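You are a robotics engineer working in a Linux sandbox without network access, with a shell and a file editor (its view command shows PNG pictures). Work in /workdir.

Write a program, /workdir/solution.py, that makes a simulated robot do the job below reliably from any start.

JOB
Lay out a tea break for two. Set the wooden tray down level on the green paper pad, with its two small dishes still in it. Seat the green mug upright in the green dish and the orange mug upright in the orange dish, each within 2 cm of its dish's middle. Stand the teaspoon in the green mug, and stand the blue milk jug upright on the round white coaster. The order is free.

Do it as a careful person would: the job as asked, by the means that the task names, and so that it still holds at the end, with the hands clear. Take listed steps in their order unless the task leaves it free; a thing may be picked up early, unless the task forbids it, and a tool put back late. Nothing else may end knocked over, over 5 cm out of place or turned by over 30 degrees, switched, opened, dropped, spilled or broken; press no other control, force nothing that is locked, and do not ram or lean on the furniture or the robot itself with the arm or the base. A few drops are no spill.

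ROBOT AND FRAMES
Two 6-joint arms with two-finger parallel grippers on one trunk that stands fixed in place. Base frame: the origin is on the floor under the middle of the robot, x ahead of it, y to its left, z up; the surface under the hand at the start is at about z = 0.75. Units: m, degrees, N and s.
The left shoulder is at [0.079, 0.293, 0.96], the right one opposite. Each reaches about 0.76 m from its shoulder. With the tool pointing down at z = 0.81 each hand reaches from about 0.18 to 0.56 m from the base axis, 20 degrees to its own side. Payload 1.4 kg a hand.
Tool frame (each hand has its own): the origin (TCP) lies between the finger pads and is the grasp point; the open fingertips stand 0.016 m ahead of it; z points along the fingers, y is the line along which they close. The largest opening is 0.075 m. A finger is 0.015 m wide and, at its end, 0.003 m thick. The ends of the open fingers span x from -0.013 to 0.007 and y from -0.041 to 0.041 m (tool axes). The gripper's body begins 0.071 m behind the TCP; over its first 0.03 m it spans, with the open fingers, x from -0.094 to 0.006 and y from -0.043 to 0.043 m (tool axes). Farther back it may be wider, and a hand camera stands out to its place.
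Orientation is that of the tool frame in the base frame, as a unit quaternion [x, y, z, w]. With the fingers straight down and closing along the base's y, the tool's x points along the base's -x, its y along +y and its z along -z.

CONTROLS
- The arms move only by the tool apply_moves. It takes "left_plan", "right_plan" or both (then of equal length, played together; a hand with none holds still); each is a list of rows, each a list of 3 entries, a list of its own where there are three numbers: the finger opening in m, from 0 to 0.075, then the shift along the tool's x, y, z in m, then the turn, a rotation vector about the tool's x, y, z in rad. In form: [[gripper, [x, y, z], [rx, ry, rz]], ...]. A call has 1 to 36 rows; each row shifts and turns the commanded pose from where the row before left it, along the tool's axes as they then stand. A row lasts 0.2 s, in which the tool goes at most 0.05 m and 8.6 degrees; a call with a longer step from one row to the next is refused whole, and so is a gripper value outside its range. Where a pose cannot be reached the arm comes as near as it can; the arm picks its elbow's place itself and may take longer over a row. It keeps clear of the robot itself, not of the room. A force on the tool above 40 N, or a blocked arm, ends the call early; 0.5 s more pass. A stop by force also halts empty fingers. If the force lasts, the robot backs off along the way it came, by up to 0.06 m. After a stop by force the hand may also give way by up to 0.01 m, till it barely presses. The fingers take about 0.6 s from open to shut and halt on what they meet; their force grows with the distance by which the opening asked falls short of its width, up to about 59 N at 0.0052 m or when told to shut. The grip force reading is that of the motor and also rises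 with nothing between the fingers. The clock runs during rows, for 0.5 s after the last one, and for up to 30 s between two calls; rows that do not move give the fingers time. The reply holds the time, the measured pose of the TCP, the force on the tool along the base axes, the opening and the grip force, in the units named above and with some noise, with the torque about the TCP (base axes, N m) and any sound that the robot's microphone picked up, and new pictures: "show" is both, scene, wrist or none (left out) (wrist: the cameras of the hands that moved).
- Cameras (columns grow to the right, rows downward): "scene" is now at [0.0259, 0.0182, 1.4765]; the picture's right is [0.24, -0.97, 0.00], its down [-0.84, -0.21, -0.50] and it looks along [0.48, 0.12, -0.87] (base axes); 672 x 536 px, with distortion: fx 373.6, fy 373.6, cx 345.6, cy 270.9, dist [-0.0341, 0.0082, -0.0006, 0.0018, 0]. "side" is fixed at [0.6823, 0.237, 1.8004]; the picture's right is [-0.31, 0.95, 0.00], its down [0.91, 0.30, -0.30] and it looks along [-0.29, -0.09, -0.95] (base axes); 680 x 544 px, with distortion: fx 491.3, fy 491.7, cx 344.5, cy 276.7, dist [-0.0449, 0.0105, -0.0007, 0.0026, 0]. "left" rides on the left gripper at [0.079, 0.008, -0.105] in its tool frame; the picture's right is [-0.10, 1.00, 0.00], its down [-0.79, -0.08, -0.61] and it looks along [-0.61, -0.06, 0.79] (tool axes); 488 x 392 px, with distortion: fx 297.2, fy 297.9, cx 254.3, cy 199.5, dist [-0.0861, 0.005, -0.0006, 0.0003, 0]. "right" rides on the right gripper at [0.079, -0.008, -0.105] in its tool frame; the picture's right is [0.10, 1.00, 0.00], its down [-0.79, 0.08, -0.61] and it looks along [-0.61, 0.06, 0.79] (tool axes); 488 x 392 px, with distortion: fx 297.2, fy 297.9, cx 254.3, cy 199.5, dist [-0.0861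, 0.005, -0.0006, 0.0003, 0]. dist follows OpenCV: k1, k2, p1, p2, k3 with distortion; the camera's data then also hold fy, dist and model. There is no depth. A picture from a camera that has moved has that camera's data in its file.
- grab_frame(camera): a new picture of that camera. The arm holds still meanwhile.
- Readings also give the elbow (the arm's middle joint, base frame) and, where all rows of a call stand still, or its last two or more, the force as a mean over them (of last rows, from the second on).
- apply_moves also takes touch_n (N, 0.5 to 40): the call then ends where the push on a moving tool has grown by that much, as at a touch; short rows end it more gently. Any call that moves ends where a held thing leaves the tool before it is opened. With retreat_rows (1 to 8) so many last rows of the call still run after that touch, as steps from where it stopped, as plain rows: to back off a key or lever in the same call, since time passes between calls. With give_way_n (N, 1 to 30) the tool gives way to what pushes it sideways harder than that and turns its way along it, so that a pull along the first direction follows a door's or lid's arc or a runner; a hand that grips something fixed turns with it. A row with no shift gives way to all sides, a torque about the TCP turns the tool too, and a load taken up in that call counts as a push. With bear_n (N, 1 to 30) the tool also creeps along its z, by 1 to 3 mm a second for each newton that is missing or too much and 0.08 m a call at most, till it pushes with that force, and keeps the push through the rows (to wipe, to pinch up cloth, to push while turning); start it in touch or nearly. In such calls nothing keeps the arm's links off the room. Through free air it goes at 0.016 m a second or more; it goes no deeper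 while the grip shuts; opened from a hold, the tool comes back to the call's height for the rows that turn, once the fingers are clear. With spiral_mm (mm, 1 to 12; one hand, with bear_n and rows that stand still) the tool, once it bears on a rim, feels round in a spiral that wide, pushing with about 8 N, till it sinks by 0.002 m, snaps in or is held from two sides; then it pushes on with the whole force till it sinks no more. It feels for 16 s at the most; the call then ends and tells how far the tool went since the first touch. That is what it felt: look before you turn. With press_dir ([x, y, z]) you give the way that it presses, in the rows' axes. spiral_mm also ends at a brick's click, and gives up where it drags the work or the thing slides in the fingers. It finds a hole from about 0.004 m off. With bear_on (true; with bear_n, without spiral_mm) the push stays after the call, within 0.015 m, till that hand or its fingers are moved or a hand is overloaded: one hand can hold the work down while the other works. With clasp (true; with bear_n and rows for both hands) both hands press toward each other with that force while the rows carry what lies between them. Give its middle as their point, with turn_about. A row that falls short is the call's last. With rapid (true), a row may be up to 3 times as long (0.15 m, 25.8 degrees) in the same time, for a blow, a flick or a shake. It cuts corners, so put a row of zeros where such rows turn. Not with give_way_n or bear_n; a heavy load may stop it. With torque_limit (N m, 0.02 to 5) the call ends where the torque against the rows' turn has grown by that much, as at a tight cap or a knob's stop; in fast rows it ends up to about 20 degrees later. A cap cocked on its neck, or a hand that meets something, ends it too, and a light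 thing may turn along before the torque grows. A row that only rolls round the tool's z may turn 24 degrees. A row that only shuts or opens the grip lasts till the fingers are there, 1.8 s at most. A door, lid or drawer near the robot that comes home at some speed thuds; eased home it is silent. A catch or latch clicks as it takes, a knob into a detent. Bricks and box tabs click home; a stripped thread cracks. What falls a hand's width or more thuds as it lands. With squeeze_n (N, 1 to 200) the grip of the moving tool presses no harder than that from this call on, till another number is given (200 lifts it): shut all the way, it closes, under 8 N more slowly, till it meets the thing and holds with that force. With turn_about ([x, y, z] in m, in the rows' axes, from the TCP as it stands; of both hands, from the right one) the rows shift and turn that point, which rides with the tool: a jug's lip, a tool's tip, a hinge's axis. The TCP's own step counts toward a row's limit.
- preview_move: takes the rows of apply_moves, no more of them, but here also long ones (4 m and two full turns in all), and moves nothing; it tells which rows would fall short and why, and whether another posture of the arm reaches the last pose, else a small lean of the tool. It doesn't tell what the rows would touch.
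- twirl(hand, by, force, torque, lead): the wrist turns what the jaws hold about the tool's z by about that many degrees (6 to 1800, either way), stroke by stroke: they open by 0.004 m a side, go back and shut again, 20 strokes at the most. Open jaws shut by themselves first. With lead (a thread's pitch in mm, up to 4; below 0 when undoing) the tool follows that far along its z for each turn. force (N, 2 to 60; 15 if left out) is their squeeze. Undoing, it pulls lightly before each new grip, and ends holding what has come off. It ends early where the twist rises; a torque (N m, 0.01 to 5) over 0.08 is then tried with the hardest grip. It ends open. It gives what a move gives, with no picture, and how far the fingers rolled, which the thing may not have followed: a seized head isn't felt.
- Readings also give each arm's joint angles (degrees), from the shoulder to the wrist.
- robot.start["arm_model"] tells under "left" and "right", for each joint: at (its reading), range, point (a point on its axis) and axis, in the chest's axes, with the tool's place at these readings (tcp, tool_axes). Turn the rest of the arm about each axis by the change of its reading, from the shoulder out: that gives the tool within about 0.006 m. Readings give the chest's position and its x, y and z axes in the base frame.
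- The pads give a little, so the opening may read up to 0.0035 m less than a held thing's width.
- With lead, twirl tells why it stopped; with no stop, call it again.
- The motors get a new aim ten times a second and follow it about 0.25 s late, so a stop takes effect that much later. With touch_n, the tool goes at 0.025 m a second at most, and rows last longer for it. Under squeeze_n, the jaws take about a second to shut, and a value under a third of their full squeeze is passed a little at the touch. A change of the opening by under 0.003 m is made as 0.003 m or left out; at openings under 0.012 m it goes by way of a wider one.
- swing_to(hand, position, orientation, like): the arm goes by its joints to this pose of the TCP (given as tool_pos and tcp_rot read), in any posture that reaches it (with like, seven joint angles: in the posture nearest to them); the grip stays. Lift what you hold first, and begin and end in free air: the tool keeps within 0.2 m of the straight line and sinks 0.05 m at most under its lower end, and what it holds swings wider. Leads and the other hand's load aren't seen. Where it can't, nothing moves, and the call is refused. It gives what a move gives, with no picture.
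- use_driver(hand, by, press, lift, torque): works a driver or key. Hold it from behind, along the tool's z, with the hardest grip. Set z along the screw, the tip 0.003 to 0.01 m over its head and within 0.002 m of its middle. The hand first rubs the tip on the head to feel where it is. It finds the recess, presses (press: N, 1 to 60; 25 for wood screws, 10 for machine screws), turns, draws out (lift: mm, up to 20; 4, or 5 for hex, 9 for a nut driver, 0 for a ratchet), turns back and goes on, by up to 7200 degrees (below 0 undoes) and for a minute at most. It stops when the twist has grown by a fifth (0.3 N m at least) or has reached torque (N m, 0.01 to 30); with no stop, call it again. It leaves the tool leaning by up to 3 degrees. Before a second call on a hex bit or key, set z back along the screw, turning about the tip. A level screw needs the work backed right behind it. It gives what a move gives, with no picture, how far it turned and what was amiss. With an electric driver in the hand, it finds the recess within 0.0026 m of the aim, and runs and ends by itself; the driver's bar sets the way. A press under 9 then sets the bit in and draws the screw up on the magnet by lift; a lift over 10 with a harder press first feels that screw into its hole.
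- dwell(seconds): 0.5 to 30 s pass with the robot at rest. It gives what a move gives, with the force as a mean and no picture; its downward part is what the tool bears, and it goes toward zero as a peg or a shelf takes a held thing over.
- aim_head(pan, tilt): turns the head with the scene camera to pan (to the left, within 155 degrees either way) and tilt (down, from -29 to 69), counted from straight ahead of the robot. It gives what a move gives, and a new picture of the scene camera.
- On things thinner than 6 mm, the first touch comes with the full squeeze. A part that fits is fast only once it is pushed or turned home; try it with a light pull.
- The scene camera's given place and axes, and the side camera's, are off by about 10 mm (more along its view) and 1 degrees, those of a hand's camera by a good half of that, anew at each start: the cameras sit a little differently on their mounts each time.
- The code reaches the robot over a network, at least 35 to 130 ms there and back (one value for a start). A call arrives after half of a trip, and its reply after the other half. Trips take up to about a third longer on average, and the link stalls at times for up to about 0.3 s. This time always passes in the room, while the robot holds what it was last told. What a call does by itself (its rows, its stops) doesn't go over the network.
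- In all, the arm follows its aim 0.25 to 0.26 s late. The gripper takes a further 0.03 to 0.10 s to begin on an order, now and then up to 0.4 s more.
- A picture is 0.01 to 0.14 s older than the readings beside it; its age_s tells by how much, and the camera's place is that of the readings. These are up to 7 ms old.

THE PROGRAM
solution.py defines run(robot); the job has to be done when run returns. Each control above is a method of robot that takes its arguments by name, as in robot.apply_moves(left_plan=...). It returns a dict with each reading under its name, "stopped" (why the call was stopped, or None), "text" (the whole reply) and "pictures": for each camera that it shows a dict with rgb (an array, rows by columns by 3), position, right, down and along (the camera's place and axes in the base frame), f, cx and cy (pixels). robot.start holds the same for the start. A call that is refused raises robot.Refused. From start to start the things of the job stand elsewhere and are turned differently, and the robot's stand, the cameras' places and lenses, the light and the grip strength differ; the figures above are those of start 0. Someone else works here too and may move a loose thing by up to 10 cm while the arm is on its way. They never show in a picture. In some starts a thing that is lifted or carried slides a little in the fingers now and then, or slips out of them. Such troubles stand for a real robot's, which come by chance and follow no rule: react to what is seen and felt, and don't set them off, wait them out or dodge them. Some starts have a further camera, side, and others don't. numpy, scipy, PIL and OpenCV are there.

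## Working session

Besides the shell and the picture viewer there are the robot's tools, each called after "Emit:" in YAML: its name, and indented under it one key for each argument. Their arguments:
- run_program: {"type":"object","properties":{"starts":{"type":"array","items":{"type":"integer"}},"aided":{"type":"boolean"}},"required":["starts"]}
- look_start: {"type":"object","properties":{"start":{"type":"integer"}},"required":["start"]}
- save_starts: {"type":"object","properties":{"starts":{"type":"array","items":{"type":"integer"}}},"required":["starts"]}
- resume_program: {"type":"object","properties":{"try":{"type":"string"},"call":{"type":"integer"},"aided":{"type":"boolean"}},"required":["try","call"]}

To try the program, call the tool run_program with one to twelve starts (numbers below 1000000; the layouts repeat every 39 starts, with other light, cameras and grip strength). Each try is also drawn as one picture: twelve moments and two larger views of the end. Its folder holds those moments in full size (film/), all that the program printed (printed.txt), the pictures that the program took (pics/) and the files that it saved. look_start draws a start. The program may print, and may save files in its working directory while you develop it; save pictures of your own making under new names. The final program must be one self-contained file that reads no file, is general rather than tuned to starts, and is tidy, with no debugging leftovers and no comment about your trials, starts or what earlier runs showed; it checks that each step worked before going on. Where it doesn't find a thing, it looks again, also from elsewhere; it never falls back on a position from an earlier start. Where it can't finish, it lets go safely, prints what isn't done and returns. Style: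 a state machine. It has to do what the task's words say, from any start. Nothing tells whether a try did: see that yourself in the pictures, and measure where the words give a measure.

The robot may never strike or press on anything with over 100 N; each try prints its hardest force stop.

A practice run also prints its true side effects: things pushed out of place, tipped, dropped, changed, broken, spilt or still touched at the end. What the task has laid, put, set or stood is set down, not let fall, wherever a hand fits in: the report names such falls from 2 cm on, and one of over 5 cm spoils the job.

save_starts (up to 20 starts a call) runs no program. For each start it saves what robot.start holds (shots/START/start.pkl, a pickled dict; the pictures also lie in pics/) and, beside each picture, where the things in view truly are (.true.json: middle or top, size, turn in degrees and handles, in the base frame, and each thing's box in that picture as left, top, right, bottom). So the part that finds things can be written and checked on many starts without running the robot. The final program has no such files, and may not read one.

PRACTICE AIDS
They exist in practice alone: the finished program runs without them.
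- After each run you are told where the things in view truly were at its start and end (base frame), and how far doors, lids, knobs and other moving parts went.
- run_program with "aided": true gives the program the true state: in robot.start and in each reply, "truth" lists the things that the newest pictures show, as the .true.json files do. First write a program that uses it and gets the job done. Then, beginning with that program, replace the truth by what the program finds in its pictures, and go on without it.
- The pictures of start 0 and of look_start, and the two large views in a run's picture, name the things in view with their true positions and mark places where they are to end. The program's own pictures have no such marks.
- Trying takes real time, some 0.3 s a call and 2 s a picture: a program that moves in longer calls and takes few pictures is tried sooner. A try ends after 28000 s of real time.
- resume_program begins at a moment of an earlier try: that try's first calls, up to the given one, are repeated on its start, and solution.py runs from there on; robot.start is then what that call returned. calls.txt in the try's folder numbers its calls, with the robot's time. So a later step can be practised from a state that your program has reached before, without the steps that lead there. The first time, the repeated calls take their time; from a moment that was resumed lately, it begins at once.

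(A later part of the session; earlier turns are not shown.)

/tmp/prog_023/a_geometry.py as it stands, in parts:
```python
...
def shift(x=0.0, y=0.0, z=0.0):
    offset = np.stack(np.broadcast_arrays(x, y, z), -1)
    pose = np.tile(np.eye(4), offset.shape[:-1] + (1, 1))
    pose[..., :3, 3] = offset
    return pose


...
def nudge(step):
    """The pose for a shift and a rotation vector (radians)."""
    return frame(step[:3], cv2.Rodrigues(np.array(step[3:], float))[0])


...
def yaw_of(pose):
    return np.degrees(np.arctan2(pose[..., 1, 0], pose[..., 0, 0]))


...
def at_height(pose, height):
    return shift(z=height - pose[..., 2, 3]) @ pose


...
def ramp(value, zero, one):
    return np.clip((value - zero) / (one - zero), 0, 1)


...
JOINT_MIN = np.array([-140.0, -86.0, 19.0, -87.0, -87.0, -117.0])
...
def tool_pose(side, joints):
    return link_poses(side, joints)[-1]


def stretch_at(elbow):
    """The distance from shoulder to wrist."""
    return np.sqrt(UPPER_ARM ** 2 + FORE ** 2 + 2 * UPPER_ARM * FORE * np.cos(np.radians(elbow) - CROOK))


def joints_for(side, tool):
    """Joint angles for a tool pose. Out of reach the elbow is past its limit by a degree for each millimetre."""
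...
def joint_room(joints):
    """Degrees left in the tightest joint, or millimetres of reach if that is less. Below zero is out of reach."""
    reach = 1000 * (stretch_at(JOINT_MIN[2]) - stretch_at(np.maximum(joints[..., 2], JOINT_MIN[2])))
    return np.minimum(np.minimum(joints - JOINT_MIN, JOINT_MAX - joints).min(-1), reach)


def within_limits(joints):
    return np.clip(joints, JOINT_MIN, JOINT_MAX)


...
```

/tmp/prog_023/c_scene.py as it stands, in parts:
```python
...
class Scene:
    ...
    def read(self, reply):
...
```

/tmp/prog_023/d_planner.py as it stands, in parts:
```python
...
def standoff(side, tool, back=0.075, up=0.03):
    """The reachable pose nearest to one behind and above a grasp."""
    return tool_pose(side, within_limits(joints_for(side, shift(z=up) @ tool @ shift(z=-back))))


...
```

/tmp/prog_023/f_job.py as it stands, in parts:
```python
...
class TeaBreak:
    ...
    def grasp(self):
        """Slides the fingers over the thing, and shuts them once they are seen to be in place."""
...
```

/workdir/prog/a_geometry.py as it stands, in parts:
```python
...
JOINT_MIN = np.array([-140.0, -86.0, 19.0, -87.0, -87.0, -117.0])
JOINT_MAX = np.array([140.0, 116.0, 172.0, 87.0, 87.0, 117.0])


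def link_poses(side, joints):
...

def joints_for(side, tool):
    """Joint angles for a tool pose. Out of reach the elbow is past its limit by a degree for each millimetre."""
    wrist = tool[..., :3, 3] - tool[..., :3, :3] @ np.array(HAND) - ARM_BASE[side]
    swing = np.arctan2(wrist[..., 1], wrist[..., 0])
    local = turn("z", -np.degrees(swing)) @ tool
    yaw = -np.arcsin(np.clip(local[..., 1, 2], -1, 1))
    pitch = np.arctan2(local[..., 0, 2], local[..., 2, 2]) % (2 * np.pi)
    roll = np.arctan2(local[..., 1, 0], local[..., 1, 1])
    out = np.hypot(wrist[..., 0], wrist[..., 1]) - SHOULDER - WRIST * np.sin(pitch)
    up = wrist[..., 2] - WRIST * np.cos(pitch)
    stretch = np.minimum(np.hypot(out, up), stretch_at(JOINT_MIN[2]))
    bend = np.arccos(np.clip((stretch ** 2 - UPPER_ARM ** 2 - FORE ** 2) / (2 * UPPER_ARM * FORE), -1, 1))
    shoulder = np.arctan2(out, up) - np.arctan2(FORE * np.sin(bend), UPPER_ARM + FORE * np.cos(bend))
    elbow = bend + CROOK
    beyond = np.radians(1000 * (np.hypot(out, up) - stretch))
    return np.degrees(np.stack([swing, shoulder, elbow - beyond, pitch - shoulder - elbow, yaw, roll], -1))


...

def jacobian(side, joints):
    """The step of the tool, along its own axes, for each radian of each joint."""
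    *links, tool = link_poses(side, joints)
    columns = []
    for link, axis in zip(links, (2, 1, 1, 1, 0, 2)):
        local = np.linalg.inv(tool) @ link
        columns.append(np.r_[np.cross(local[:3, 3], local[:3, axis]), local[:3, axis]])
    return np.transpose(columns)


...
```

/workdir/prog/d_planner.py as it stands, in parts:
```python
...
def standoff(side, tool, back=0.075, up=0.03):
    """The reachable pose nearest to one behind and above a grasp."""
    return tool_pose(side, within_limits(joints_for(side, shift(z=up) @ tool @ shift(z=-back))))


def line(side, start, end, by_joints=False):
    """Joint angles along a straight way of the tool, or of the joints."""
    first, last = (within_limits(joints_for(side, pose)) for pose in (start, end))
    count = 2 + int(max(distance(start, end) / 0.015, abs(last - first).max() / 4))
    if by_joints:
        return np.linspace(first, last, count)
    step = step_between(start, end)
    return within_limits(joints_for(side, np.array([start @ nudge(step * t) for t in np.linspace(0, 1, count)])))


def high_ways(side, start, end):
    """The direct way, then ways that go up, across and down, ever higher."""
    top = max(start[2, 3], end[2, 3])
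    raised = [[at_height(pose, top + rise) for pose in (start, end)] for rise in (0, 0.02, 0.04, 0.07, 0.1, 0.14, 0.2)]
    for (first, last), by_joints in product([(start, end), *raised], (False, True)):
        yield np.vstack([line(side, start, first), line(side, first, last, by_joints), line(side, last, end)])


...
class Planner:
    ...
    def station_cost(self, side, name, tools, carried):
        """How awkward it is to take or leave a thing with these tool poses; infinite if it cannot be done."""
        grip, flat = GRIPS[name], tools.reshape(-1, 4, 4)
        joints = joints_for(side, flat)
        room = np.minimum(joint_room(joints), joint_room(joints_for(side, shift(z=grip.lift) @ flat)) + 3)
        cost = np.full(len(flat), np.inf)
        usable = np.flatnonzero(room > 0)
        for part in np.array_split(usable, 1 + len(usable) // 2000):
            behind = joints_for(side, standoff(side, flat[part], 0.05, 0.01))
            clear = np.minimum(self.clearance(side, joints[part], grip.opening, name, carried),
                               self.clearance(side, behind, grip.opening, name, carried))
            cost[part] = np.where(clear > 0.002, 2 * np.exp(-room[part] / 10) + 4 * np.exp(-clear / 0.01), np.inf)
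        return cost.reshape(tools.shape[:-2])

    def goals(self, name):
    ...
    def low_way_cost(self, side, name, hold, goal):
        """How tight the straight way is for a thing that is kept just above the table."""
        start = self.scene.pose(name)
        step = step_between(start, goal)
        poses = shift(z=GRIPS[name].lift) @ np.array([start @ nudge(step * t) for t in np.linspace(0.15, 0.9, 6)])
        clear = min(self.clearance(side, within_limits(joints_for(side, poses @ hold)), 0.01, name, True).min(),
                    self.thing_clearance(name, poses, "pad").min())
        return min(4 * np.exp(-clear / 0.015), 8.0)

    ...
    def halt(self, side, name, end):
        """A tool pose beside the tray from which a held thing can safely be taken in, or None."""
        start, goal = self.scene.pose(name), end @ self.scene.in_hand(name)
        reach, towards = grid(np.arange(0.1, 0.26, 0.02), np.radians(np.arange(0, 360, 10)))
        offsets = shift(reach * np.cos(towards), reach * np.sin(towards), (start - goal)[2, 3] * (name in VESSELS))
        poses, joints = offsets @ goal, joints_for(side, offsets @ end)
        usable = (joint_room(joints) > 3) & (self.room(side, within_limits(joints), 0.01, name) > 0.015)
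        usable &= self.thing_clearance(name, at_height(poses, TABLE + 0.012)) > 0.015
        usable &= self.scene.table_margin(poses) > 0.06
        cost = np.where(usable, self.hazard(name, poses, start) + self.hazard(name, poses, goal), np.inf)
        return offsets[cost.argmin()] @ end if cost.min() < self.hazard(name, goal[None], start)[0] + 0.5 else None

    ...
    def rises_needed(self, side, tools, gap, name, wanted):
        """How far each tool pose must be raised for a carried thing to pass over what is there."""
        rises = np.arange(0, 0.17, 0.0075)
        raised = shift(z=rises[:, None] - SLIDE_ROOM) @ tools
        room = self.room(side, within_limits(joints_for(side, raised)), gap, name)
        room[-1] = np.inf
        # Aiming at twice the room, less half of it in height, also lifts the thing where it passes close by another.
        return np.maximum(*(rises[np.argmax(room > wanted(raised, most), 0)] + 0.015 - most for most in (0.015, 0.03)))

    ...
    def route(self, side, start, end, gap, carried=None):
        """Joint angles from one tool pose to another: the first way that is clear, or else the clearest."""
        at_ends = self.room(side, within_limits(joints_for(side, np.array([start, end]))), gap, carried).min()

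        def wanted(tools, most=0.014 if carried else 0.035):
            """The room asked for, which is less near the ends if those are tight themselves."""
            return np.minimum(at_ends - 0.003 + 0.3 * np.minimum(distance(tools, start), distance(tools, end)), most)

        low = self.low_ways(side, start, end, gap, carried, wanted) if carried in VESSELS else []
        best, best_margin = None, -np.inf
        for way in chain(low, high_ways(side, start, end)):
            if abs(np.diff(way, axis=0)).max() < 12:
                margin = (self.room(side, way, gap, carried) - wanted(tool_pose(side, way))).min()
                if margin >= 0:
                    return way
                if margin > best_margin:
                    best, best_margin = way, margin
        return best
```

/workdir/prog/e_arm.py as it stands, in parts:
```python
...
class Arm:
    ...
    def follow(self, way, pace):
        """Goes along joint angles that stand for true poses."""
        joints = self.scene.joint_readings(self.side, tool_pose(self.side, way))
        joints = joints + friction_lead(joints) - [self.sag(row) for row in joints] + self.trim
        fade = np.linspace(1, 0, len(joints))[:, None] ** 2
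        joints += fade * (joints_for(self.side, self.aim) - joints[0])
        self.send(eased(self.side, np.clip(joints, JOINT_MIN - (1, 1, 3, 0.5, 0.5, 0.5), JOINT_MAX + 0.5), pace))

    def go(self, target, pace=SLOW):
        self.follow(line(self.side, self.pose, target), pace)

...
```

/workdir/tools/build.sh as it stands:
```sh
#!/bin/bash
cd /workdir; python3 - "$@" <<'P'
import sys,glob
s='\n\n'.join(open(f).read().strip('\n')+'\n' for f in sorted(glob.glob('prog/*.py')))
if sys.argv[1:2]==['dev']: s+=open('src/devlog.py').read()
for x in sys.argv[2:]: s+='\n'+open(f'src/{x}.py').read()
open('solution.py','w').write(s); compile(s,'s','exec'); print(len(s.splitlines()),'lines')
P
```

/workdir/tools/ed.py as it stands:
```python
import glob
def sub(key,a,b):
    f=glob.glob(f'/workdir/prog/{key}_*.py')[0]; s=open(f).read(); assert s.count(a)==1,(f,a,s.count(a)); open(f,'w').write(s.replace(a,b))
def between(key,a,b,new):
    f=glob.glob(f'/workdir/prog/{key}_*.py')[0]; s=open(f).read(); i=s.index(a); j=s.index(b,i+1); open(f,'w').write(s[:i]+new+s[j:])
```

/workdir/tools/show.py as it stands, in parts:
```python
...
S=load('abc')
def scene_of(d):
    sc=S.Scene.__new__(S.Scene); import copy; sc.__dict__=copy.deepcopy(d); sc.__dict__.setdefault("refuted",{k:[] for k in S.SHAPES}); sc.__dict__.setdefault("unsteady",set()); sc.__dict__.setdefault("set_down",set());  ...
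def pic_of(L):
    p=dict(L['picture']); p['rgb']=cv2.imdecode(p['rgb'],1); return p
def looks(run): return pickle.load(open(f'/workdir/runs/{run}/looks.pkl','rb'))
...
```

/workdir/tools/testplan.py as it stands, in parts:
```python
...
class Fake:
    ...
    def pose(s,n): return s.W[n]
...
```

```bash
cd /workdir && python3 - <<'E'
import sys; sys.path.insert(0,'tools')
from ed import *
sub('a','''JOINT_MAX = np.array([140.0, 116.0, 172.0, 87.0, 87.0, 117.0])
''','''JOINT_MAX = np.array([140.0, 116.0, 172.0, 87.0, 87.0, 117.0])
BENT = 39.0   # with the elbow straighter than this, the hand takes seconds to come to where it is read
''')
sub('a','def joints_for(side, tool):','def joints_for(side, tool, straightest=JOINT_MIN[2]):')
sub('a','stretch = np.minimum(np.hypot(out, up), stretch_at(JOINT_MIN[2]))','stretch = np.minimum(np.hypot(out, up), stretch_at(straightest))')
sub('a','''def jacobian(side, joints):''','''def reaching(side, tool, straightest=JOINT_MIN[2]):
    """The joint angles within their limits that come nearest to a tool pose."""
    joints = within_limits(joints_for(side, tool, straightest))
    joints[..., 2] = np.maximum(joints[..., 2], straightest)
    return joints


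def jacobian(side, joints):''')
sub('d','''    """The reachable pose nearest to one behind and above a grasp."""
    return tool_pose(side, within_limits(joints_for(side, shift(z=up) @ tool @ shift(z=-back))))''',
'''    """The pose in easy reach that is nearest to one behind and above a grasp."""
    straightest = np.minimum(reaching(side, tool)[..., 2], BENT)
    return tool_pose(side, reaching(side, shift(z=up) @ tool @ shift(z=-back), straightest))''')
sub('d','first, last = (within_limits(joints_for(side, pose)) for pose in (start, end))','first, last = reaching(side, np.array([start, end]))')
sub('d','''    return within_limits(joints_for(side, np.array([start @ nudge(step * t) for t in np.linspace(0, 1, count)])))''',
'''    poses = np.array([start @ nudge(step * t) for t in np.linspace(0, 1, count)])
    return reaching(side, poses, min(first[2], last[2], BENT))''')
sub('d','''    raised = [[at_height(pose, top + rise) for pose in (start, end)] for rise in (0, 0.02, 0.04, 0.07, 0.1, 0.14, 0.2)]
''','''    raised = [[standoff(side, pose, 0, top + rise - pose[2, 3]) for pose in (start, end)]
              for rise in (0, 0.02, 0.04, 0.07, 0.1, 0.14, 0.2)]
''')
sub('d','within_limits(joints_for(side, poses @ hold))','reaching(side, poses @ hold)')
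sub('d','within_limits(joints_for(side, raised))','reaching(side, raised)')
sub('d','within_limits(joints_for(side, np.array([start, end])))','reaching(side, np.array([start, end]))')
sub('d','''        usable = (joint_room(joints) > 3) & (self.room(side, within_limits(joints), 0.01, name) > 0.015)
''','''        usable = (joint_room(joints) > 3) & (joints[:, 2] > BENT)
        usable &= self.room(side, within_limits(joints), 0.01, name) > 0.015
''')
sub('d','''        joints = joints_for(side, flat)
        room = np.minimum(joint_room(joints), joint_room(joints_for(side, shift(z=grip.lift) @ flat)) + 3)
''','''        joints, lifted = joints_for(side, flat), joints_for(side, shift(z=grip.lift) @ flat)
        room = np.minimum(joint_room(joints), joint_room(lifted) + 3)
''')
sub('d','''        return cost.reshape(tools.shape[:-2])
''','''        cost += ramp(np.minimum(joints[:, 2], lifted[:, 2]), BENT + 5, BENT - 10)
        return cost.reshape(tools.shape[:-2])
''')
sub('e','''JOINT_MAX + 0.5), pace))
''','''JOINT_MAX + 0.5), pace))
        if self.scene.joints[self.side][2] < BENT - 5:
            self.scene.read(self.robot.dwell(seconds=4))
''')
E
export OMP_NUM_THREADS=1; cat tools/testroute.py; python3 tools/testplan.py > /tmp/plan34.txt 2>&1; python3 - <<'E'
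import re
A=open('/tmp/plan19.txt').read().splitlines(); B=open('/tmp/plan34.txt').read().splitlines()
def c(l): return [(m[0],m[1],float(m[2])) for m in re.findall(r'(\w{3}[*~]?) ([lr]) ([\d.]+)',l)]
for a,b in zip(A,B):
    ca,cb=c(a),c(b)
    if 'NONE' in b or [x[0] for x in ca]!=[x[0] for x in cb] or max(y[2]-x[2] for x,y in zip(ca,cb))>.6: print('19:',a[:200]); print('34:',b[:200])
print(len(A),len(B))
E
```

```text
from dev import *
S=load('abd')
exec(open('tools/testplan.py').read().split("def ang")[0].split("S=load('abd')")[1])
Fake.table_margin=lambda s,p: p[:,0,3]-.15
Fake.in_hand=lambda s,n: s.hand
ns=list(map(int,sys.argv[1:])); ims=[]
px=lambda X: np.c_[(.6-X[:,1])*400,(.85-X[:,0])*400].astype(int)
for n in ns:
    sc=Fake(true_poses(S,truth(n))); P=S.Planner(sc); out=[]; im=np.full((300,480,3),255,np.uint8)
    for name in ('tray','green mug','orange mug','jug'):
        for k in range(3):
            p=P.plan(name)
            if p is None: break
            if p.name!='tray':
                sc.hand=np.linalg.inv(p.hold); up=S.shift(z=S.GRIPS[p.name].lift); t0=time.time()
                way=P.route(p.side,up@sc.pose(p.name)@p.hold,up@p.goal@p.hold,.007,p.name); dt=time.time()-t0
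                T=S.tool_pose(p.side,way)@sc.hand; h=T[:,2,3]-.75; ds=S.distance(T[1:],T[:-1])
                out.append('%s len%d mean%d max%d tilt%d room%d %.1fs'%(p.name[:3],ds.sum()*1000,ds@h[1:]/ds.sum()*1000,h.max()*1000,S.tilt_of(T).max(),P.room(p.side,way,.007,p.name).min()*1000,dt))
                for q,z in zip(px(T[:,:3,3]),h): cv2.circle(im,tuple(q),2,cv2.applyColorMap(np.uint8([[np.clip((z-.02)/.08,0,1)*255]]),cv2.COLORMAP_JET)[0,0].tolist(),-1)
                cv2.circle(im,tuple(px(p.origin[None,:3,3])[0]),15,{'g':(0,160,0),'o':(0,140,255),'j':(255,0,0)}[p.name[0]],1)
            sc.move(p.name,p.goal)
            if p.final: break
    for k,T in sc.W.items():
        for _,ps in S.SHAPES[k].parts:
            for q in ps: cv2.polylines(im,[cv2.convexHull(px(S.transform(T,q)))],True,(90,90,90))
    ims.append(im); print(n,' | '.join(out),flush=True)
mont(ims,'out/m1.png',4,1,ns)
19: 3 tra r 4.7 45/0>45 @[-35 -97] | gre l 0.4 10/0>10 | ora r 0.3 10/0>10 | jug l 5.8 80/0>80 | spo r 1.0 30/0>55 1s
34: 3 tra r 4.7 45/0>45 @[-35 -97] | gre l 0.4 10/0>10 | ora r 0.3 10/0>10 | jug l 6.8 80/0>80 | spo r 1.0 30/0>55 1s
19: 14 ora* r 0.5 10/0>10 @[-31 -20] | tra r 3.6 40/-4>40 @[-82   0] | gre l 0.2 0/0>0 | ora r 0.2 10/0>10 | jug l 0.8 60/0>60 | spo r 0.9 30/0>55 3s
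34: 14 ora* r 0.5 10/0>10 @[-31 -20] | tra r 4.2 45/-4>45 @[-82   0] | gre l 0.2 0/0>0 | ora r 0.2 10/0>10 | jug l 0.8 60/0>60 | spo r 0.9 30/0>55 3s
19: 15 tra r 1.6 35/0>35 @[-82   0] | gre l 0.3 10/0>10 | ora r 0.2 0/0>0 | jug l 0.2 50/0>50 | spo r 2.8 10/0>86 1s
34: 15 tra r 1.6 35/0>35 @[-82   0] | gre l 0.3 10/0>10 | ora r 0.2 0/0>0 | jug l 0.2 50/0>50 | spo r 3.8 10/0>86 1s
19: 21 tra r 3.6 25/-4>25 @[-82   0] | gre l 0.3 0/0>0 | ora r 0.3 10/0>10 | jug l 0.3 55/0>55 | spo* r 4.3 40/5>40 | spo r 0.9 30/0>55 3s
34: 21 tra r 4.2 30/-4>30 @[-82   0] | gre l 0.3 0/0>0 | ora r 0.3 10/0>10 | jug l 0.3 55/0>55 | spo* r 4.3 40/5>40 | spo r 0.9 30/0>55 3s
19: 33 tra r 4.6 40/0>40 @[-35 -97] | gre r 0.5 10/0>10 | ora r 0.3 10/0>10 | jug r 1.8 70/0>70 | spo r 4.0 20/0>87 1s
34: 33 tra r 4.6 40/0>40 @[-35 -97] | gre r 0.5 10/0>10 | ora r 0.3 10/0>10 | jug r 1.8 70/0>70 | spo* r 1.3 30/0>30 | spo r 0.7 10/0>75 2s
19: 37 tra r 2.5 45/0>45 @[-82 -12] | gre l 0.3 0/0>0 | ora r 0.2 0/0>0 | jug l 6.0 75/0>75 | spo r 0.8 30/0>55 1s
34: 37 tra r 2.6 45/0>45 @[-82 -12] | gre l 0.3 0/0>0 | ora r 0.2 0/0>0 | jug l 7.0 75/0>75 | spo r 0.8 30/0>55 1s
19: 38 tra r 2.1 40/0>40 @[-82   0] | gre l 0.3 0/0>0 | ora r 0.2 10/0>10 | jug l 0.2 50/0>50 | spo* r 4.1 40/-5>40 | spo r 0.6 10/0>75 2s
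34: 38 tra r 2.2 40/0>40 @[-82 -12] | gre l 0.3 0/0>0 | ora r 0.2 10/0>10 | jug l 0.2 50/0>50 | spo* r 4.7 40/-5>40 | spo r 0.6 10/0>75 2s
39 39
```

```bash
cd /workdir && export OMP_NUM_THREADS=1; python3 tools/testroute.py 0 3 7 21 30 37 2>&1 | cut -c1-230; awk 'length>120' prog/*.py; tools/build.sh dev
```

```text
0 gre len311 mean45 max63 tilt0 room23 0.4s | ora len168 mean55 max63 tilt0 room15 0.2s | jug len264 mean27 max32 tilt0 room24 0.1s
3 gre len341 mean43 max63 tilt0 room23 0.5s | ora len341 mean43 max63 tilt0 room14 0.5s | jug len204 mean27 max32 tilt0 room24 0.0s
7 gre len329 mean44 max63 tilt0 room23 0.5s | ora len209 mean52 max63 tilt0 room14 0.2s | jug len172 mean29 max33 tilt8 room22 0.0s
21 gre len238 mean57 max63 tilt0 room25 0.5s | ora len188 mean51 max63 tilt0 room12 0.2s | jug len165 mean29 max32 tilt0 room24 0.0s
30 gre len183 mean55 max63 tilt0 room25 0.2s | ora len253 mean50 max63 tilt0 room19 0.4s | jug len439 mean26 max32 tilt0 room24 0.1s
37 gre len369 mean44 max63 tilt0 room23 0.9s | ora len247 mean47 max63 tilt0 room16 0.2s | jug len240 mean27 max32 tilt0 room24 0.1s
2022 lines
```

```bash
cd /workdir && export OMP_NUM_THREADS=1; PROG=/tmp/prog_023 python3 tools/testroute.py 7 2>&1 | cut -c1-230; python3 tools/testroute.py $(seq 0 38) | grep -v "^[0-9]* \(\w* len[0-9]* mean[0-9]* max[0-9]* tilt[0-2] [^|]*|\? \?\)*$" | cut -c1-230
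```

```text
7 gre len329 mean44 max63 tilt0 room23 0.5s | ora len209 mean52 max63 tilt0 room14 0.2s | jug len172 mean29 max33 tilt8 room22 0.0s
4 gre len256 mean47 max63 tilt3 room23 0.3s | ora len286 mean45 max63 tilt0 room14 0.3s | jug len304 mean27 max32 tilt0 room24 0.1s
7 gre len329 mean44 max63 tilt0 room23 0.5s | ora len209 mean52 max63 tilt0 room14 0.2s | jug len172 mean29 max33 tilt8 room22 0.0s
9 gre len264 mean46 max63 tilt5 room25 0.3s | ora len139 mean56 max63 tilt0 room15 0.1s | jug len259 mean26 max32 tilt0 room24 0.1s
```

Emit:
run_program:
  starts: [1015,1016,1017,1018,1022,1030,1032,1033,1034,1035,1044,1051]

```text
start 1015: the program ran to its end; ended at 320 s after 162 calls; force stops 0; side effects: none; picture: runs/026_start1015/film.png
truly, at the start (base frame, m): finished work tray middle [0.65, 0.037, 0.765], turned -90.0 degrees; paper pad middle [0.423, 0.047, 0.753], turned -90.0 degrees; mug middle [0.444, 0.311, 0.797], turned -90.0 degrees; clay trinket dish middle [0.635, 0.081, 0.764], turned -90.0 degrees; mug middle [0.459, -0.18, 0.797], turned -90.0 degrees; clay trinket dish middle [0.665, -0.007, 0.764], turned -90.0 degrees; teaspoon middle [0.643, -0.321, 0.757], turned 30.0 degrees; milk jug middle [0.543, 0.481, 0.8], turned -115.0 degrees; coaster blank middle [0.751, 0.295, 0.752], turned -167.0 degrees
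truly, at the end (base frame, m): finished work tray middle [0.421, 0.047, 0.772], turned -89.0 degrees; paper pad middle [0.421, 0.047, 0.753], turned -90.0 degrees; mug middle [0.412, 0.104, 0.827], turned 58.0 degrees; clay trinket dish middle [0.405, 0.09, 0.771], turned -89.0 degrees; mug middle [0.454, -0.001, 0.827], turned -19.0 degrees; clay trinket dish middle [0.436, 0.003, 0.771], turned -89.0 degrees; teaspoon middle [0.421, 0.079, 0.85], turned 159.0 degrees; milk jug middle [0.736, 0.291, 0.805], turned -169.0 degrees; coaster blank middle [0.751, 0.295, 0.752], turned -167.0 degrees
tries {'tray': 1, 'green mug': 2, 'orange mug': 2, 'jug': 1, 'spoon': 1} stops 1 t 319.8

start 1016: the program ran to its end; ended at 477 s after 238 calls; force stops 0; side effects: none; picture: runs/026_start1016/film.png
truly, at the start (base frame, m): finished work tray middle [0.6, -0.036, 0.765], turned -90.0 degrees; paper pad middle [0.342, -0.007, 0.753], turned -96.0 degrees; mug middle [0.493, 0.213, 0.797], turned -90.0 degrees; clay trinket dish middle [0.585, 0.008, 0.764], turned -90.0 degrees; mug middle [0.377, -0.436, 0.797], turned -90.0 degrees; clay trinket dish middle [0.615, -0.08, 0.764], turned -90.0 degrees; teaspoon middle [0.562, -0.309, 0.757], turned 139.0 degrees; milk jug middle [0.473, 0.392, 0.8], turned -131.0 degrees; coaster blank middle [0.749, 0.213, 0.752], turned -178.0 degrees
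truly, at the end (base frame, m): finished work tray middle [0.342, -0.003, 0.772], turned -94.0 degrees; paper pad middle [0.342, -0.007, 0.753], turned -96.0 degrees; mug middle [0.319, 0.043, 0.827], turned 175.0 degrees; clay trinket dish middle [0.329, 0.042, 0.771], turned -94.0 degrees; mug middle [0.368, -0.057, 0.827], turned -34.0 degrees; clay trinket dish middle [0.353, -0.047, 0.771], turned -94.0 degrees; teaspoon middle [0.323, 0.017, 0.854], turned 57.0 degrees; milk jug middle [0.744, 0.217, 0.805], turned 161.0 degrees; coaster blank middle [0.749, 0.213, 0.752], turned -178.0 degrees
tries {'tray': 2, 'green mug': 1, 'orange mug': 1, 'jug': 1, 'spoon': 5} stops 2 t 476.9

start 1017: the program ran to its end; ended at 373 s after 190 calls; force stops 0; side effects: none; picture: runs/026_start1017/film.png
truly, at the start (base frame, m): finished work tray middle [0.711, 0.0, 0.765], turned -90.0 degrees; paper pad middle [0.448, -0.005, 0.753], turned 166.0 degrees; mug middle [0.495, 0.354, 0.797], turned -90.0 degrees; clay trinket dish middle [0.696, 0.044, 0.764], turned -90.0 degrees; mug middle [0.436, -0.403, 0.797], turned -90.0 degrees; clay trinket dish middle [0.726, -0.044, 0.764], turned -90.0 degrees; teaspoon middle [0.584, -0.265, 0.757], turned -13.0 degrees; milk jug middle [0.632, 0.373, 0.8], turned -142.0 degrees; coaster blank middle [0.827, 0.272, 0.752], turned -100.0 degrees
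truly, at the end (base frame, m): finished work tray middle [0.448, 0.0, 0.772], turned -105.0 degrees; paper pad middle [0.448, -0.005, 0.753], turned 166.0 degrees; mug middle [0.437, 0.048, 0.827], turned -170.0 degrees; clay trinket dish middle [0.45, 0.05, 0.771], turned -105.0 degrees; mug middle [0.468, -0.051, 0.827], turned -34.0 degrees; clay trinket dish middle [0.453, -0.043, 0.771], turned -103.0 degrees; teaspoon middle [0.472, 0.033, 0.853], turned 130.0 degrees; milk jug middle [0.804, 0.263, 0.805], turned -147.0 degrees; coaster blank middle [0.827, 0.272, 0.752], turned -100.0 degrees
tries {'tray': 2, 'green mug': 3, 'orange mug': 1, 'jug': 1, 'spoon': 1} stops 2 t 372.7

start 1018: the program ran to its end; ended at 366 s after 180 calls; force stops 0; side effects: none; picture: runs/026_start1018/film.png
truly, at the start (base frame, m): finished work tray middle [0.6, -0.166, 0.765], turned -90.0 degrees; paper pad middle [0.351, -0.187, 0.753], turned 3.0 degrees; mug middle [0.426, 0.071, 0.797], turned -90.0 degrees; clay trinket dish middle [0.585, -0.122, 0.764], turned -90.0 degrees; mug middle [0.316, -0.523, 0.797], turned -90.0 degrees; clay trinket dish middle [0.615, -0.21, 0.764], turned -90.0 degrees; teaspoon middle [0.554, -0.324, 0.757], turned 4.0 degrees; milk jug middle [0.436, 0.26, 0.8], turned -118.0 degrees; coaster blank middle [0.715, 0.141, 0.752], turned -18.0 degrees
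truly, at the end (base frame, m): finished work tray middle [0.353, -0.189, 0.772], turned -85.0 degrees; paper pad middle [0.351, -0.187, 0.753], turned 3.0 degrees; mug middle [0.321, -0.143, 0.827], turned 171.0 degrees; clay trinket dish middle [0.334, -0.146, 0.771], turned -85.0 degrees; mug middle [0.387, -0.237, 0.827], turned -21.0 degrees; clay trinket dish middle [0.371, -0.231, 0.771], turned -85.0 degrees; teaspoon middle [0.359, -0.156, 0.851], turned 152.0 degrees; milk jug middle [0.694, 0.147, 0.805], turned 174.0 degrees; coaster blank middle [0.715, 0.141, 0.752], turned -18.0 degrees
tries {'tray': 1, 'green mug': 2, 'orange mug': 1, 'jug': 1, 'spoon': 3} stops 0 t 365.5

start 1022: the program ran to its end; ended at 374 s after 188 calls; force stops 0; side effects: none; picture: runs/026_start1022/film.png
truly, at the start (base frame, m): finished work tray middle [0.6, 0.071, 0.765], turned -90.0 degrees; paper pad middle [0.353, 0.073, 0.753], turned 163.0 degrees; mug middle [0.457, 0.328, 0.797], turned -90.0 degrees; clay trinket dish middle [0.585, 0.115, 0.764], turned -90.0 degrees; mug middle [0.443, -0.318, 0.797], turned -90.0 degrees; clay trinket dish middle [0.615, 0.027, 0.764], turned -90.0 degrees; teaspoon middle [0.615, -0.263, 0.757], turned -117.0 degrees; milk jug middle [0.489, 0.532, 0.8], turned 67.0 degrees; coaster blank middle [0.7, 0.247, 0.752], turned 83.0 degrees
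truly, at the end (base frame, m): finished work tray middle [0.348, 0.075, 0.772], turned -109.0 degrees; paper pad middle [0.353, 0.073, 0.753], turned 163.0 degrees; mug middle [0.359, 0.127, 0.827], turned 33.0 degrees; clay trinket dish middle [0.348, 0.121, 0.771], turned -108.0 degrees; mug middle [0.357, 0.014, 0.827], turned -63.0 degrees; clay trinket dish middle [0.348, 0.029, 0.771], turned -109.0 degrees; teaspoon middle [0.36, 0.127, 0.849], turned -142.0 degrees; milk jug middle [0.719, 0.249, 0.805], turned 7.0 degrees; coaster blank middle [0.7, 0.247, 0.752], turned 83.0 degrees
tries {'tray': 1, 'green mug': 3, 'orange mug': 1, 'jug': 1, 'spoon': 2} stops 0 t 373.9

start 1030: the program ran to its end; ended at 722 s after 358 calls; force stops 0; side effects: none; picture: runs/026_start1030/film.png
truly, at the start (base frame, m): finished work tray middle [0.65, -0.01, 0.765], turned -90.0 degrees; paper pad middle [0.423, 0.0, 0.753], turned -90.0 degrees; mug middle [0.38, 0.198, 0.797], turned -90.0 degrees; clay trinket dish middle [0.635, 0.034, 0.764], turned -90.0 degrees; mug middle [0.483, -0.2, 0.797], turned -90.0 degrees; clay trinket dish middle [0.665, -0.054, 0.764], turned -90.0 degrees; teaspoon middle [0.662, -0.347, 0.757], turned 71.0 degrees; milk jug middle [0.583, 0.395, 0.8], turned 71.0 degrees; coaster blank middle [0.744, 0.303, 0.752], turned -121.0 degrees
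truly, at the end (base frame, m): finished work tray middle [0.425, 0.0, 0.772], turned -90.0 degrees; paper pad middle [0.422, 0.0, 0.753], turned -90.0 degrees; mug middle [0.411, 0.061, 0.827], turned 84.0 degrees; clay trinket dish middle [0.408, 0.04, 0.771], turned -89.0 degrees; mug middle [0.455, -0.051, 0.827], turned -26.0 degrees; clay trinket dish middle [0.44, -0.044, 0.771], turned -90.0 degrees; teaspoon middle [0.427, 0.039, 0.849], turned 173.0 degrees; milk jug middle [0.763, 0.31, 0.805], turned 19.0 degrees; coaster blank middle [0.744, 0.303, 0.752], turned -121.0 degrees
tries {'tray': 2, 'green mug': 1, 'orange mug': 2, 'jug': 1, 'spoon': 11} stops 3 t 722.1

start 1032: the program ran to its end; ended at 257 s after 133 calls; force stops 0; side effects: none; picture: runs/026_start1032/film.png
truly, at the start (base frame, m): finished work tray middle [0.65, 0.007, 0.765], turned -90.0 degrees; paper pad middle [0.402, -0.049, 0.753], turned 93.0 degrees; mug middle [0.433, 0.267, 0.797], turned -90.0 degrees; clay trinket dish middle [0.635, 0.051, 0.764], turned -90.0 degrees; mug middle [0.447, -0.381, 0.797], turned -90.0 degrees; clay trinket dish middle [0.665, -0.037, 0.764], turned -90.0 degrees; teaspoon middle [0.617, -0.373, 0.757], turned 14.0 degrees; milk jug middle [0.559, 0.281, 0.8], turned 125.0 degrees; coaster blank middle [0.704, 0.192, 0.752], turned -65.0 degrees
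truly, at the end (base frame, m): finished work tray middle [0.4, -0.042, 0.772], turned -86.0 degrees; paper pad middle [0.402, -0.049, 0.753], turned 93.0 degrees; mug middle [0.361, -0.004, 0.827], turned -171.0 degrees; clay trinket dish middle [0.383, 0.001, 0.771], turned -87.0 degrees; mug middle [0.436, -0.085, 0.827], turned -20.0 degrees; clay trinket dish middle [0.417, -0.085, 0.771], turned -86.0 degrees; teaspoon middle [0.395, -0.013, 0.85], turned 152.0 degrees; milk jug middle [0.687, 0.202, 0.805], turned 163.0 degrees; coaster blank middle [0.704, 0.192, 0.752], turned -65.0 degrees
tries {'tray': 1, 'green mug': 1, 'orange mug': 1, 'jug': 1, 'spoon': 1} stops 0 t 256.6

start 1033: the program ran to its end; ended at 318 s after 163 calls; force stops 0; side effects: none; picture: runs/026_start1033/film.png
truly, at the start (base frame, m): finished work tray middle [0.65, 0.011, 0.765], turned -90.0 degrees; paper pad middle [0.389, -0.007, 0.753], turned -4.0 degrees; mug middle [0.446, 0.266, 0.797], turned -90.0 degrees; clay trinket dish middle [0.635, 0.055, 0.764], turned -90.0 degrees; mug middle [0.548, -0.304, 0.797], turned -90.0 degrees; clay trinket dish middle [0.665, -0.033, 0.764], turned -90.0 degrees; teaspoon middle [0.606, -0.133, 0.757], turned -174.0 degrees; milk jug middle [0.58, 0.257, 0.8], turned -168.0 degrees; coaster blank middle [0.714, 0.4, 0.752], turned -8.0 degrees
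truly, at the end (base frame, m): finished work tray middle [0.385, -0.01, 0.772], turned -93.0 degrees; paper pad middle [0.389, -0.007, 0.753], turned -4.0 degrees; mug middle [0.352, 0.038, 0.827], turned 169.0 degrees; clay trinket dish middle [0.372, 0.034, 0.771], turned -93.0 degrees; mug middle [0.416, -0.061, 0.827], turned -22.0 degrees; clay trinket dish middle [0.397, -0.055, 0.771], turned -93.0 degrees; teaspoon middle [0.38, 0.055, 0.851], turned -120.0 degrees; milk jug middle [0.699, 0.393, 0.805], turned -161.0 degrees; coaster blank middle [0.714, 0.4, 0.752], turned -8.0 degrees
tries {'tray': 1, 'green mug': 1, 'orange mug': 1, 'jug': 1, 'spoon': 2} stops 0 t 318.3

start 1034: the program ran to its end; ended at 287 s after 144 calls; force stops 0; side effects: bead spoon tipped; bead spoon was pushed out of place; picture: runs/026_start1034/film.png
truly, at the start (base frame, m): finished work tray middle [0.55, -0.103, 0.765], turned -90.0 degrees; paper pad middle [0.3, -0.144, 0.753], turned -10.0 degrees; mug middle [0.427, 0.084, 0.797], turned -90.0 degrees; clay trinket dish middle [0.535, -0.059, 0.764], turned -90.0 degrees; mug middle [0.241, -0.425, 0.797], turned -90.0 degrees; clay trinket dish middle [0.565, -0.147, 0.764], turned -90.0 degrees; teaspoon middle [0.413, -0.44, 0.757], turned -115.0 degrees; milk jug middle [0.346, 0.307, 0.8], turned 71.0 degrees; coaster blank middle [0.698, 0.182, 0.752], turned 36.0 degrees
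truly, at the end (base frame, m): finished work tray middle [0.308, -0.142, 0.772], turned -96.0 degrees; paper pad middle [0.3, -0.144, 0.753], turned -10.0 degrees; mug middle [0.283, -0.099, 0.827], turned -178.0 degrees; clay trinket dish middle [0.297, -0.096, 0.771], turned -96.0 degrees; mug middle [0.334, -0.194, 0.827], turned -34.0 degrees; clay trinket dish middle [0.318, -0.187, 0.771], turned -96.0 degrees; teaspoon middle [0.413, -0.44, 0.757], turned -115.0 degrees; milk jug middle [0.723, 0.18, 0.805], turned 1.0 degrees; coaster blank middle [0.698, 0.182, 0.752], turned 36.0 degrees
truly, parts that move: corner rounder knob slides from 0 (shut) to 12 (open) mm: -0 at the start, -0 to -0 on the way, -0 at the end
tries {'tray': 1, 'green mug': 1, 'orange mug': 2, 'jug': 1, 'spoon': 1} stops 0 t 286.4

start 1035: the program ran to its end; ended at 633 s after 283 calls; force stops 0; side effects: none; picture: runs/026_start1035/film.png
truly, at the start (base frame, m): finished work tray middle [0.65, -0.041, 0.765], turned -90.0 degrees; paper pad middle [0.423, -0.031, 0.753], turned -90.0 degrees; mug middle [0.333, 0.164, 0.797], turned -90.0 degrees; clay trinket dish middle [0.635, 0.003, 0.764], turned -90.0 degrees; mug middle [0.366, -0.26, 0.797], turned -90.0 degrees; clay trinket dish middle [0.665, -0.085, 0.764], turned -90.0 degrees; teaspoon middle [0.654, -0.342, 0.757], turned -89.0 degrees; milk jug middle [0.611, 0.373, 0.8], turned 87.0 degrees; coaster blank middle [0.727, 0.24, 0.752], turned -119.0 degrees
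truly, at the end (base frame, m): finished work tray middle [0.414, -0.035, 0.772], turned -91.0 degrees; paper pad middle [0.414, -0.032, 0.753], turned -90.0 degrees; mug middle [0.386, 0.005, 0.827], turned -172.0 degrees; clay trinket dish middle [0.4, 0.01, 0.771], turned -90.0 degrees; mug middle [0.435, -0.096, 0.827], turned -79.0 degrees; clay trinket dish middle [0.429, -0.078, 0.771], turned -90.0 degrees; teaspoon middle [0.423, 0.008, 0.849], turned -178.0 degrees; milk jug middle [0.749, 0.245, 0.805], turned 17.0 degrees; coaster blank middle [0.727, 0.24, 0.752], turned -119.0 degrees
tries {'tray': 2, 'green mug': 2, 'orange mug': 1, 'jug': 1, 'spoon': 7} stops 0 t 632.5

start 1044: the program ran to its end; ended at 265 s after 137 calls; force stops 0; side effects: none; picture: runs/026_start1044/film.png
truly, at the start (base frame, m): finished work tray middle [0.46, -0.389, 0.765], turned -135.0 degrees; paper pad middle [0.286, -0.21, 0.753], turned 135.0 degrees; mug middle [0.409, -0.03, 0.797], turned -135.0 degrees; clay trinket dish middle [0.48, -0.347, 0.764], turned -135.0 degrees; mug middle [0.207, -0.449, 0.797], turned -135.0 degrees; clay trinket dish middle [0.439, -0.431, 0.764], turned -135.0 degrees; teaspoon middle [0.286, -0.549, 0.757], turned -30.0 degrees; milk jug middle [0.611, 0.037, 0.8], turned -113.0 degrees; coaster blank middle [0.74, -0.366, 0.752], turned 60.0 degrees
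truly, at the end (base frame, m): finished work tray middle [0.275, -0.211, 0.772], turned -134.0 degrees; paper pad middle [0.286, -0.21, 0.753], turned 135.0 degrees; mug middle [0.289, -0.156, 0.827], turned 131.0 degrees; clay trinket dish middle [0.296, -0.17, 0.771], turned -134.0 degrees; mug middle [0.247, -0.254, 0.827], turned -178.0 degrees; clay trinket dish middle [0.257, -0.253, 0.771], turned -134.0 degrees; teaspoon middle [0.311, -0.185, 0.849], turned 128.0 degrees; milk jug middle [0.718, -0.37, 0.805], turned -173.0 degrees; coaster blank middle [0.74, -0.366, 0.752], turned 60.0 degrees
tries {'tray': 1, 'green mug': 1, 'orange mug': 1, 'jug': 1, 'spoon': 1} stops 0 t 264.9

start 1051: the program ran to its end; ended at 299 s after 141 calls; force stops 0; side effects: none; picture: runs/026_start1051/film.png
truly, at the start (base frame, m): finished work tray middle [0.65, -0.002, 0.765], turned -90.0 degrees; paper pad middle [0.404, -0.08, 0.753], turned 0.0 degrees; mug middle [0.346, 0.28, 0.797], turned -90.0 degrees; clay trinket dish middle [0.635, 0.042, 0.764], turned -90.0 degrees; mug middle [0.387, -0.375, 0.797], turned -90.0 degrees; clay trinket dish middle [0.665, -0.046, 0.764], turned -90.0 degrees; teaspoon middle [0.538, -0.37, 0.757], turned -8.0 degrees; milk jug middle [0.585, 0.2, 0.8], turned 30.0 degrees; coaster blank middle [0.824, 0.209, 0.752], turned -92.0 degrees
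truly, at the end (base frame, m): finished work tray middle [0.404, -0.081, 0.772], turned -90.0 degrees; paper pad middle [0.404, -0.08, 0.753], turned 0.0 degrees; mug middle [0.396, -0.028, 0.827], turned 46.0 degrees; clay trinket dish middle [0.389, -0.037, 0.771], turned -90.0 degrees; mug middle [0.43, -0.133, 0.827], turned -50.0 degrees; clay trinket dish middle [0.418, -0.125, 0.771], turned -90.0 degrees; teaspoon middle [0.401, -0.054, 0.851], turned 140.0 degrees; milk jug middle [0.829, 0.21, 0.805], turned -7.0 degrees; coaster blank middle [0.824, 0.209, 0.752], turned -92.0 degrees
tries {'tray': 1, 'green mug': 1, 'orange mug': 1, 'jug': 1, 'spoon': 1} stops 0 t 298.9
```

```bash
cd /workdir && cat runs/026_start1034/notes.txt | cut -c1-170 | tail -45
```

```text
  L35ri 
let_go c82 t172 orange mug r [ 298 -223  864] gap8.2 off[1 1 0]
  L36ri 
survey c86 t179 
  L37sc 
approach c88 t184 jug l [ 251  520 1019] gap26.9 cost0.3 tilt54
  L38le 
  L39le 
grasp c92 t192 jug l [334 257 855] gap75.0 off[ -2   0 -37   0   0   0]
  L40le 
lift c95 t198 jug l [349 284 833] gap60.2 off[0 0 0 0 0 0]
  L41le 
carry c97 t200 jug l [348 285 856] gap60.2
  L42sc 
  L43le 
  L44le 
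set_down c102 t209 jug l [710 165 863] gap60.2
  L45le 
  L46le 
let_go c107 t215 jug l [713 164 838] gap60.2 off[ 2 -2  0]
  L47le 
survey c111 t222 
  L48sc 
approach c113 t228 spoon l [ 250  520 1019] gap75.0 cost1.6 tilt39
  L49le 
  L50le 
  L51le 
  L52le 
grasp c121 t238 spoon l [449 736 800] gap33.5 off[ -5   1 -40   0   0   0]
  L53le 
lift c125 t248 spoon l [473 739 766] gap7.7 off[ 1  0  0  0 -5  0]
  L54le 
bring_near c127 t251 spoon l [472 739 802] gap7.7
  L55le 
carry c130 t260 spoon l [ 270   45 1030] gap7.7
  L56sc 
  L57le 
  L58le 
set_down c135 t266 spoon l [ 292  -93 1029] gap7.7
  L59le 
let_go c138 t273 spoon l [291 -94 923] gap7.7 off[-1  0  0]
  L60le MISSING ['spoon']
survey c142 t280 
  L61sc MISSING []
finish c144 t286 
```

View /workdir/runs/026_start1034/film.png

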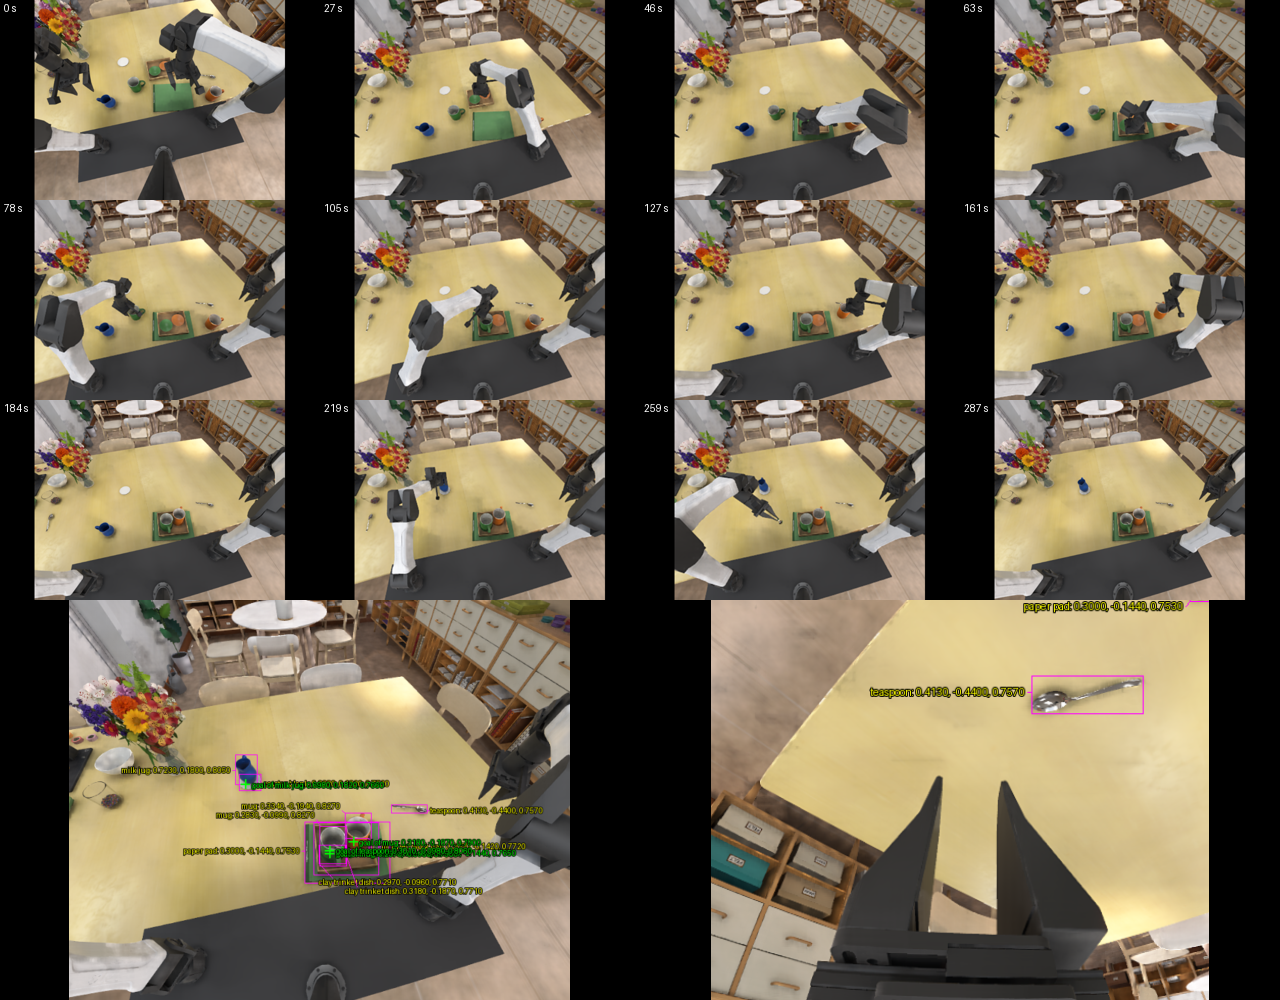

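```bash
cd /workdir && export OMP_NUM_THREADS=1; head -12 runs/026_start1034/notes.txt | cut -c1-150; cat > /tmp/sp.py <<'E'
import sys; sys.path.insert(0,'/workdir/tools')
from show import *
LK=looks('026_start1034')
last=None
for i,L in enumerate(LK):
    sc=scene_of(L['after'])
    if 'spoon' in sc.base:
        P=sc.pose('spoon'); t=(np.round(P[:2,3],2).tolist(),'spoon' in sc.missing)
        if t!=last: print(i,L['camera'],t,round(S.yaw_of(P)))
        last=t
a=pic_of(LK[1])['rgb'][...,::-1]; b=pic_of(LK[48])['rgb'][...,::-1]
c=[cv2.resize(pic_of(LK[k])['rgb'][...,::-1],(672,536)) for k in (49,52)]
cv2.imwrite('out/m1.png',np.vstack([np.hstack([a,b]),np.hstack(c)]))
E
python3 /tmp/sp.py; cat tools/testfirst.py; ls shots | wc -l
```

```text
begin c0 t0 
  L0sc MISSING ['orange dish', 'spoon']
survey c1 t0 
  L1sc MISSING []
approach c4 t13 tray r [ 250 -521 1019] gap75.0 cost1.9 tilt9
  L2ri 
  L3ri 
grasp c8 t30 tray r [ 474 -124  819] gap30.1 off[ -1   1 -42   0   0   1]
  L4ri 
lift c11 t35 tray r [ 473 -120  775] gap5.6 off[0 0 0 0 0 0]
  L5ri 
carry c13 t38 tray r [ 474 -120  806] gap5.6
1 scene ([0.59, 0.74], False) 3
13 left ([0.58, 0.74], False) 3
55 left ([0.27, 0.03], False) -28
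56 scene ([0.29, -0.11], False) -30
58 left ([0.3, -0.11], False) -31
60 left ([0.31, -0.1], True) -50
61 scene ([0.31, -0.11], False) -49
# replays the first survey of earlier runs from scratch and compares with truth
from show import *
for run in sys.argv[1:]:
    LK=looks(run); L=LK[1]; sc=scene_of(LK[0]['before']); sc.observe(pic_of(LK[0]),'scene',S.SHAPES); sc.missing=set(S.SHAPES)
    b=L['before']; sc.read({**{s+'_tool_pos':b['base'][s+' joints'][:3,3] for s in S.SIDES},**{s+'_tcp_rot':S.Rotation.from_matrix(b['base'][s+' joints'][:3,:3]).as_quat() for s in S.SIDES},**{s+'_finger_gap':b['gap'][s] for s in S.SIDES}})
    shown=sc.observe(pic_of(L),'scene',S.SHAPES); W=true_poses(S,truth(int(run.split('start')[1])%39)); E=errs(S,sc,W); med=np.median([e[:2] for e in E.values()],0)
    bad=['MISS '+k for k in S.SHAPES if k not in shown]+['%s %s'%(k,np.round(E[k]-[*med,0,0])) for k in shown if np.hypot(*(E[k][:2]-med))>9 or abs(E[k][3])>15]
    if bad: print(run,*bad,flush=True)
80
```

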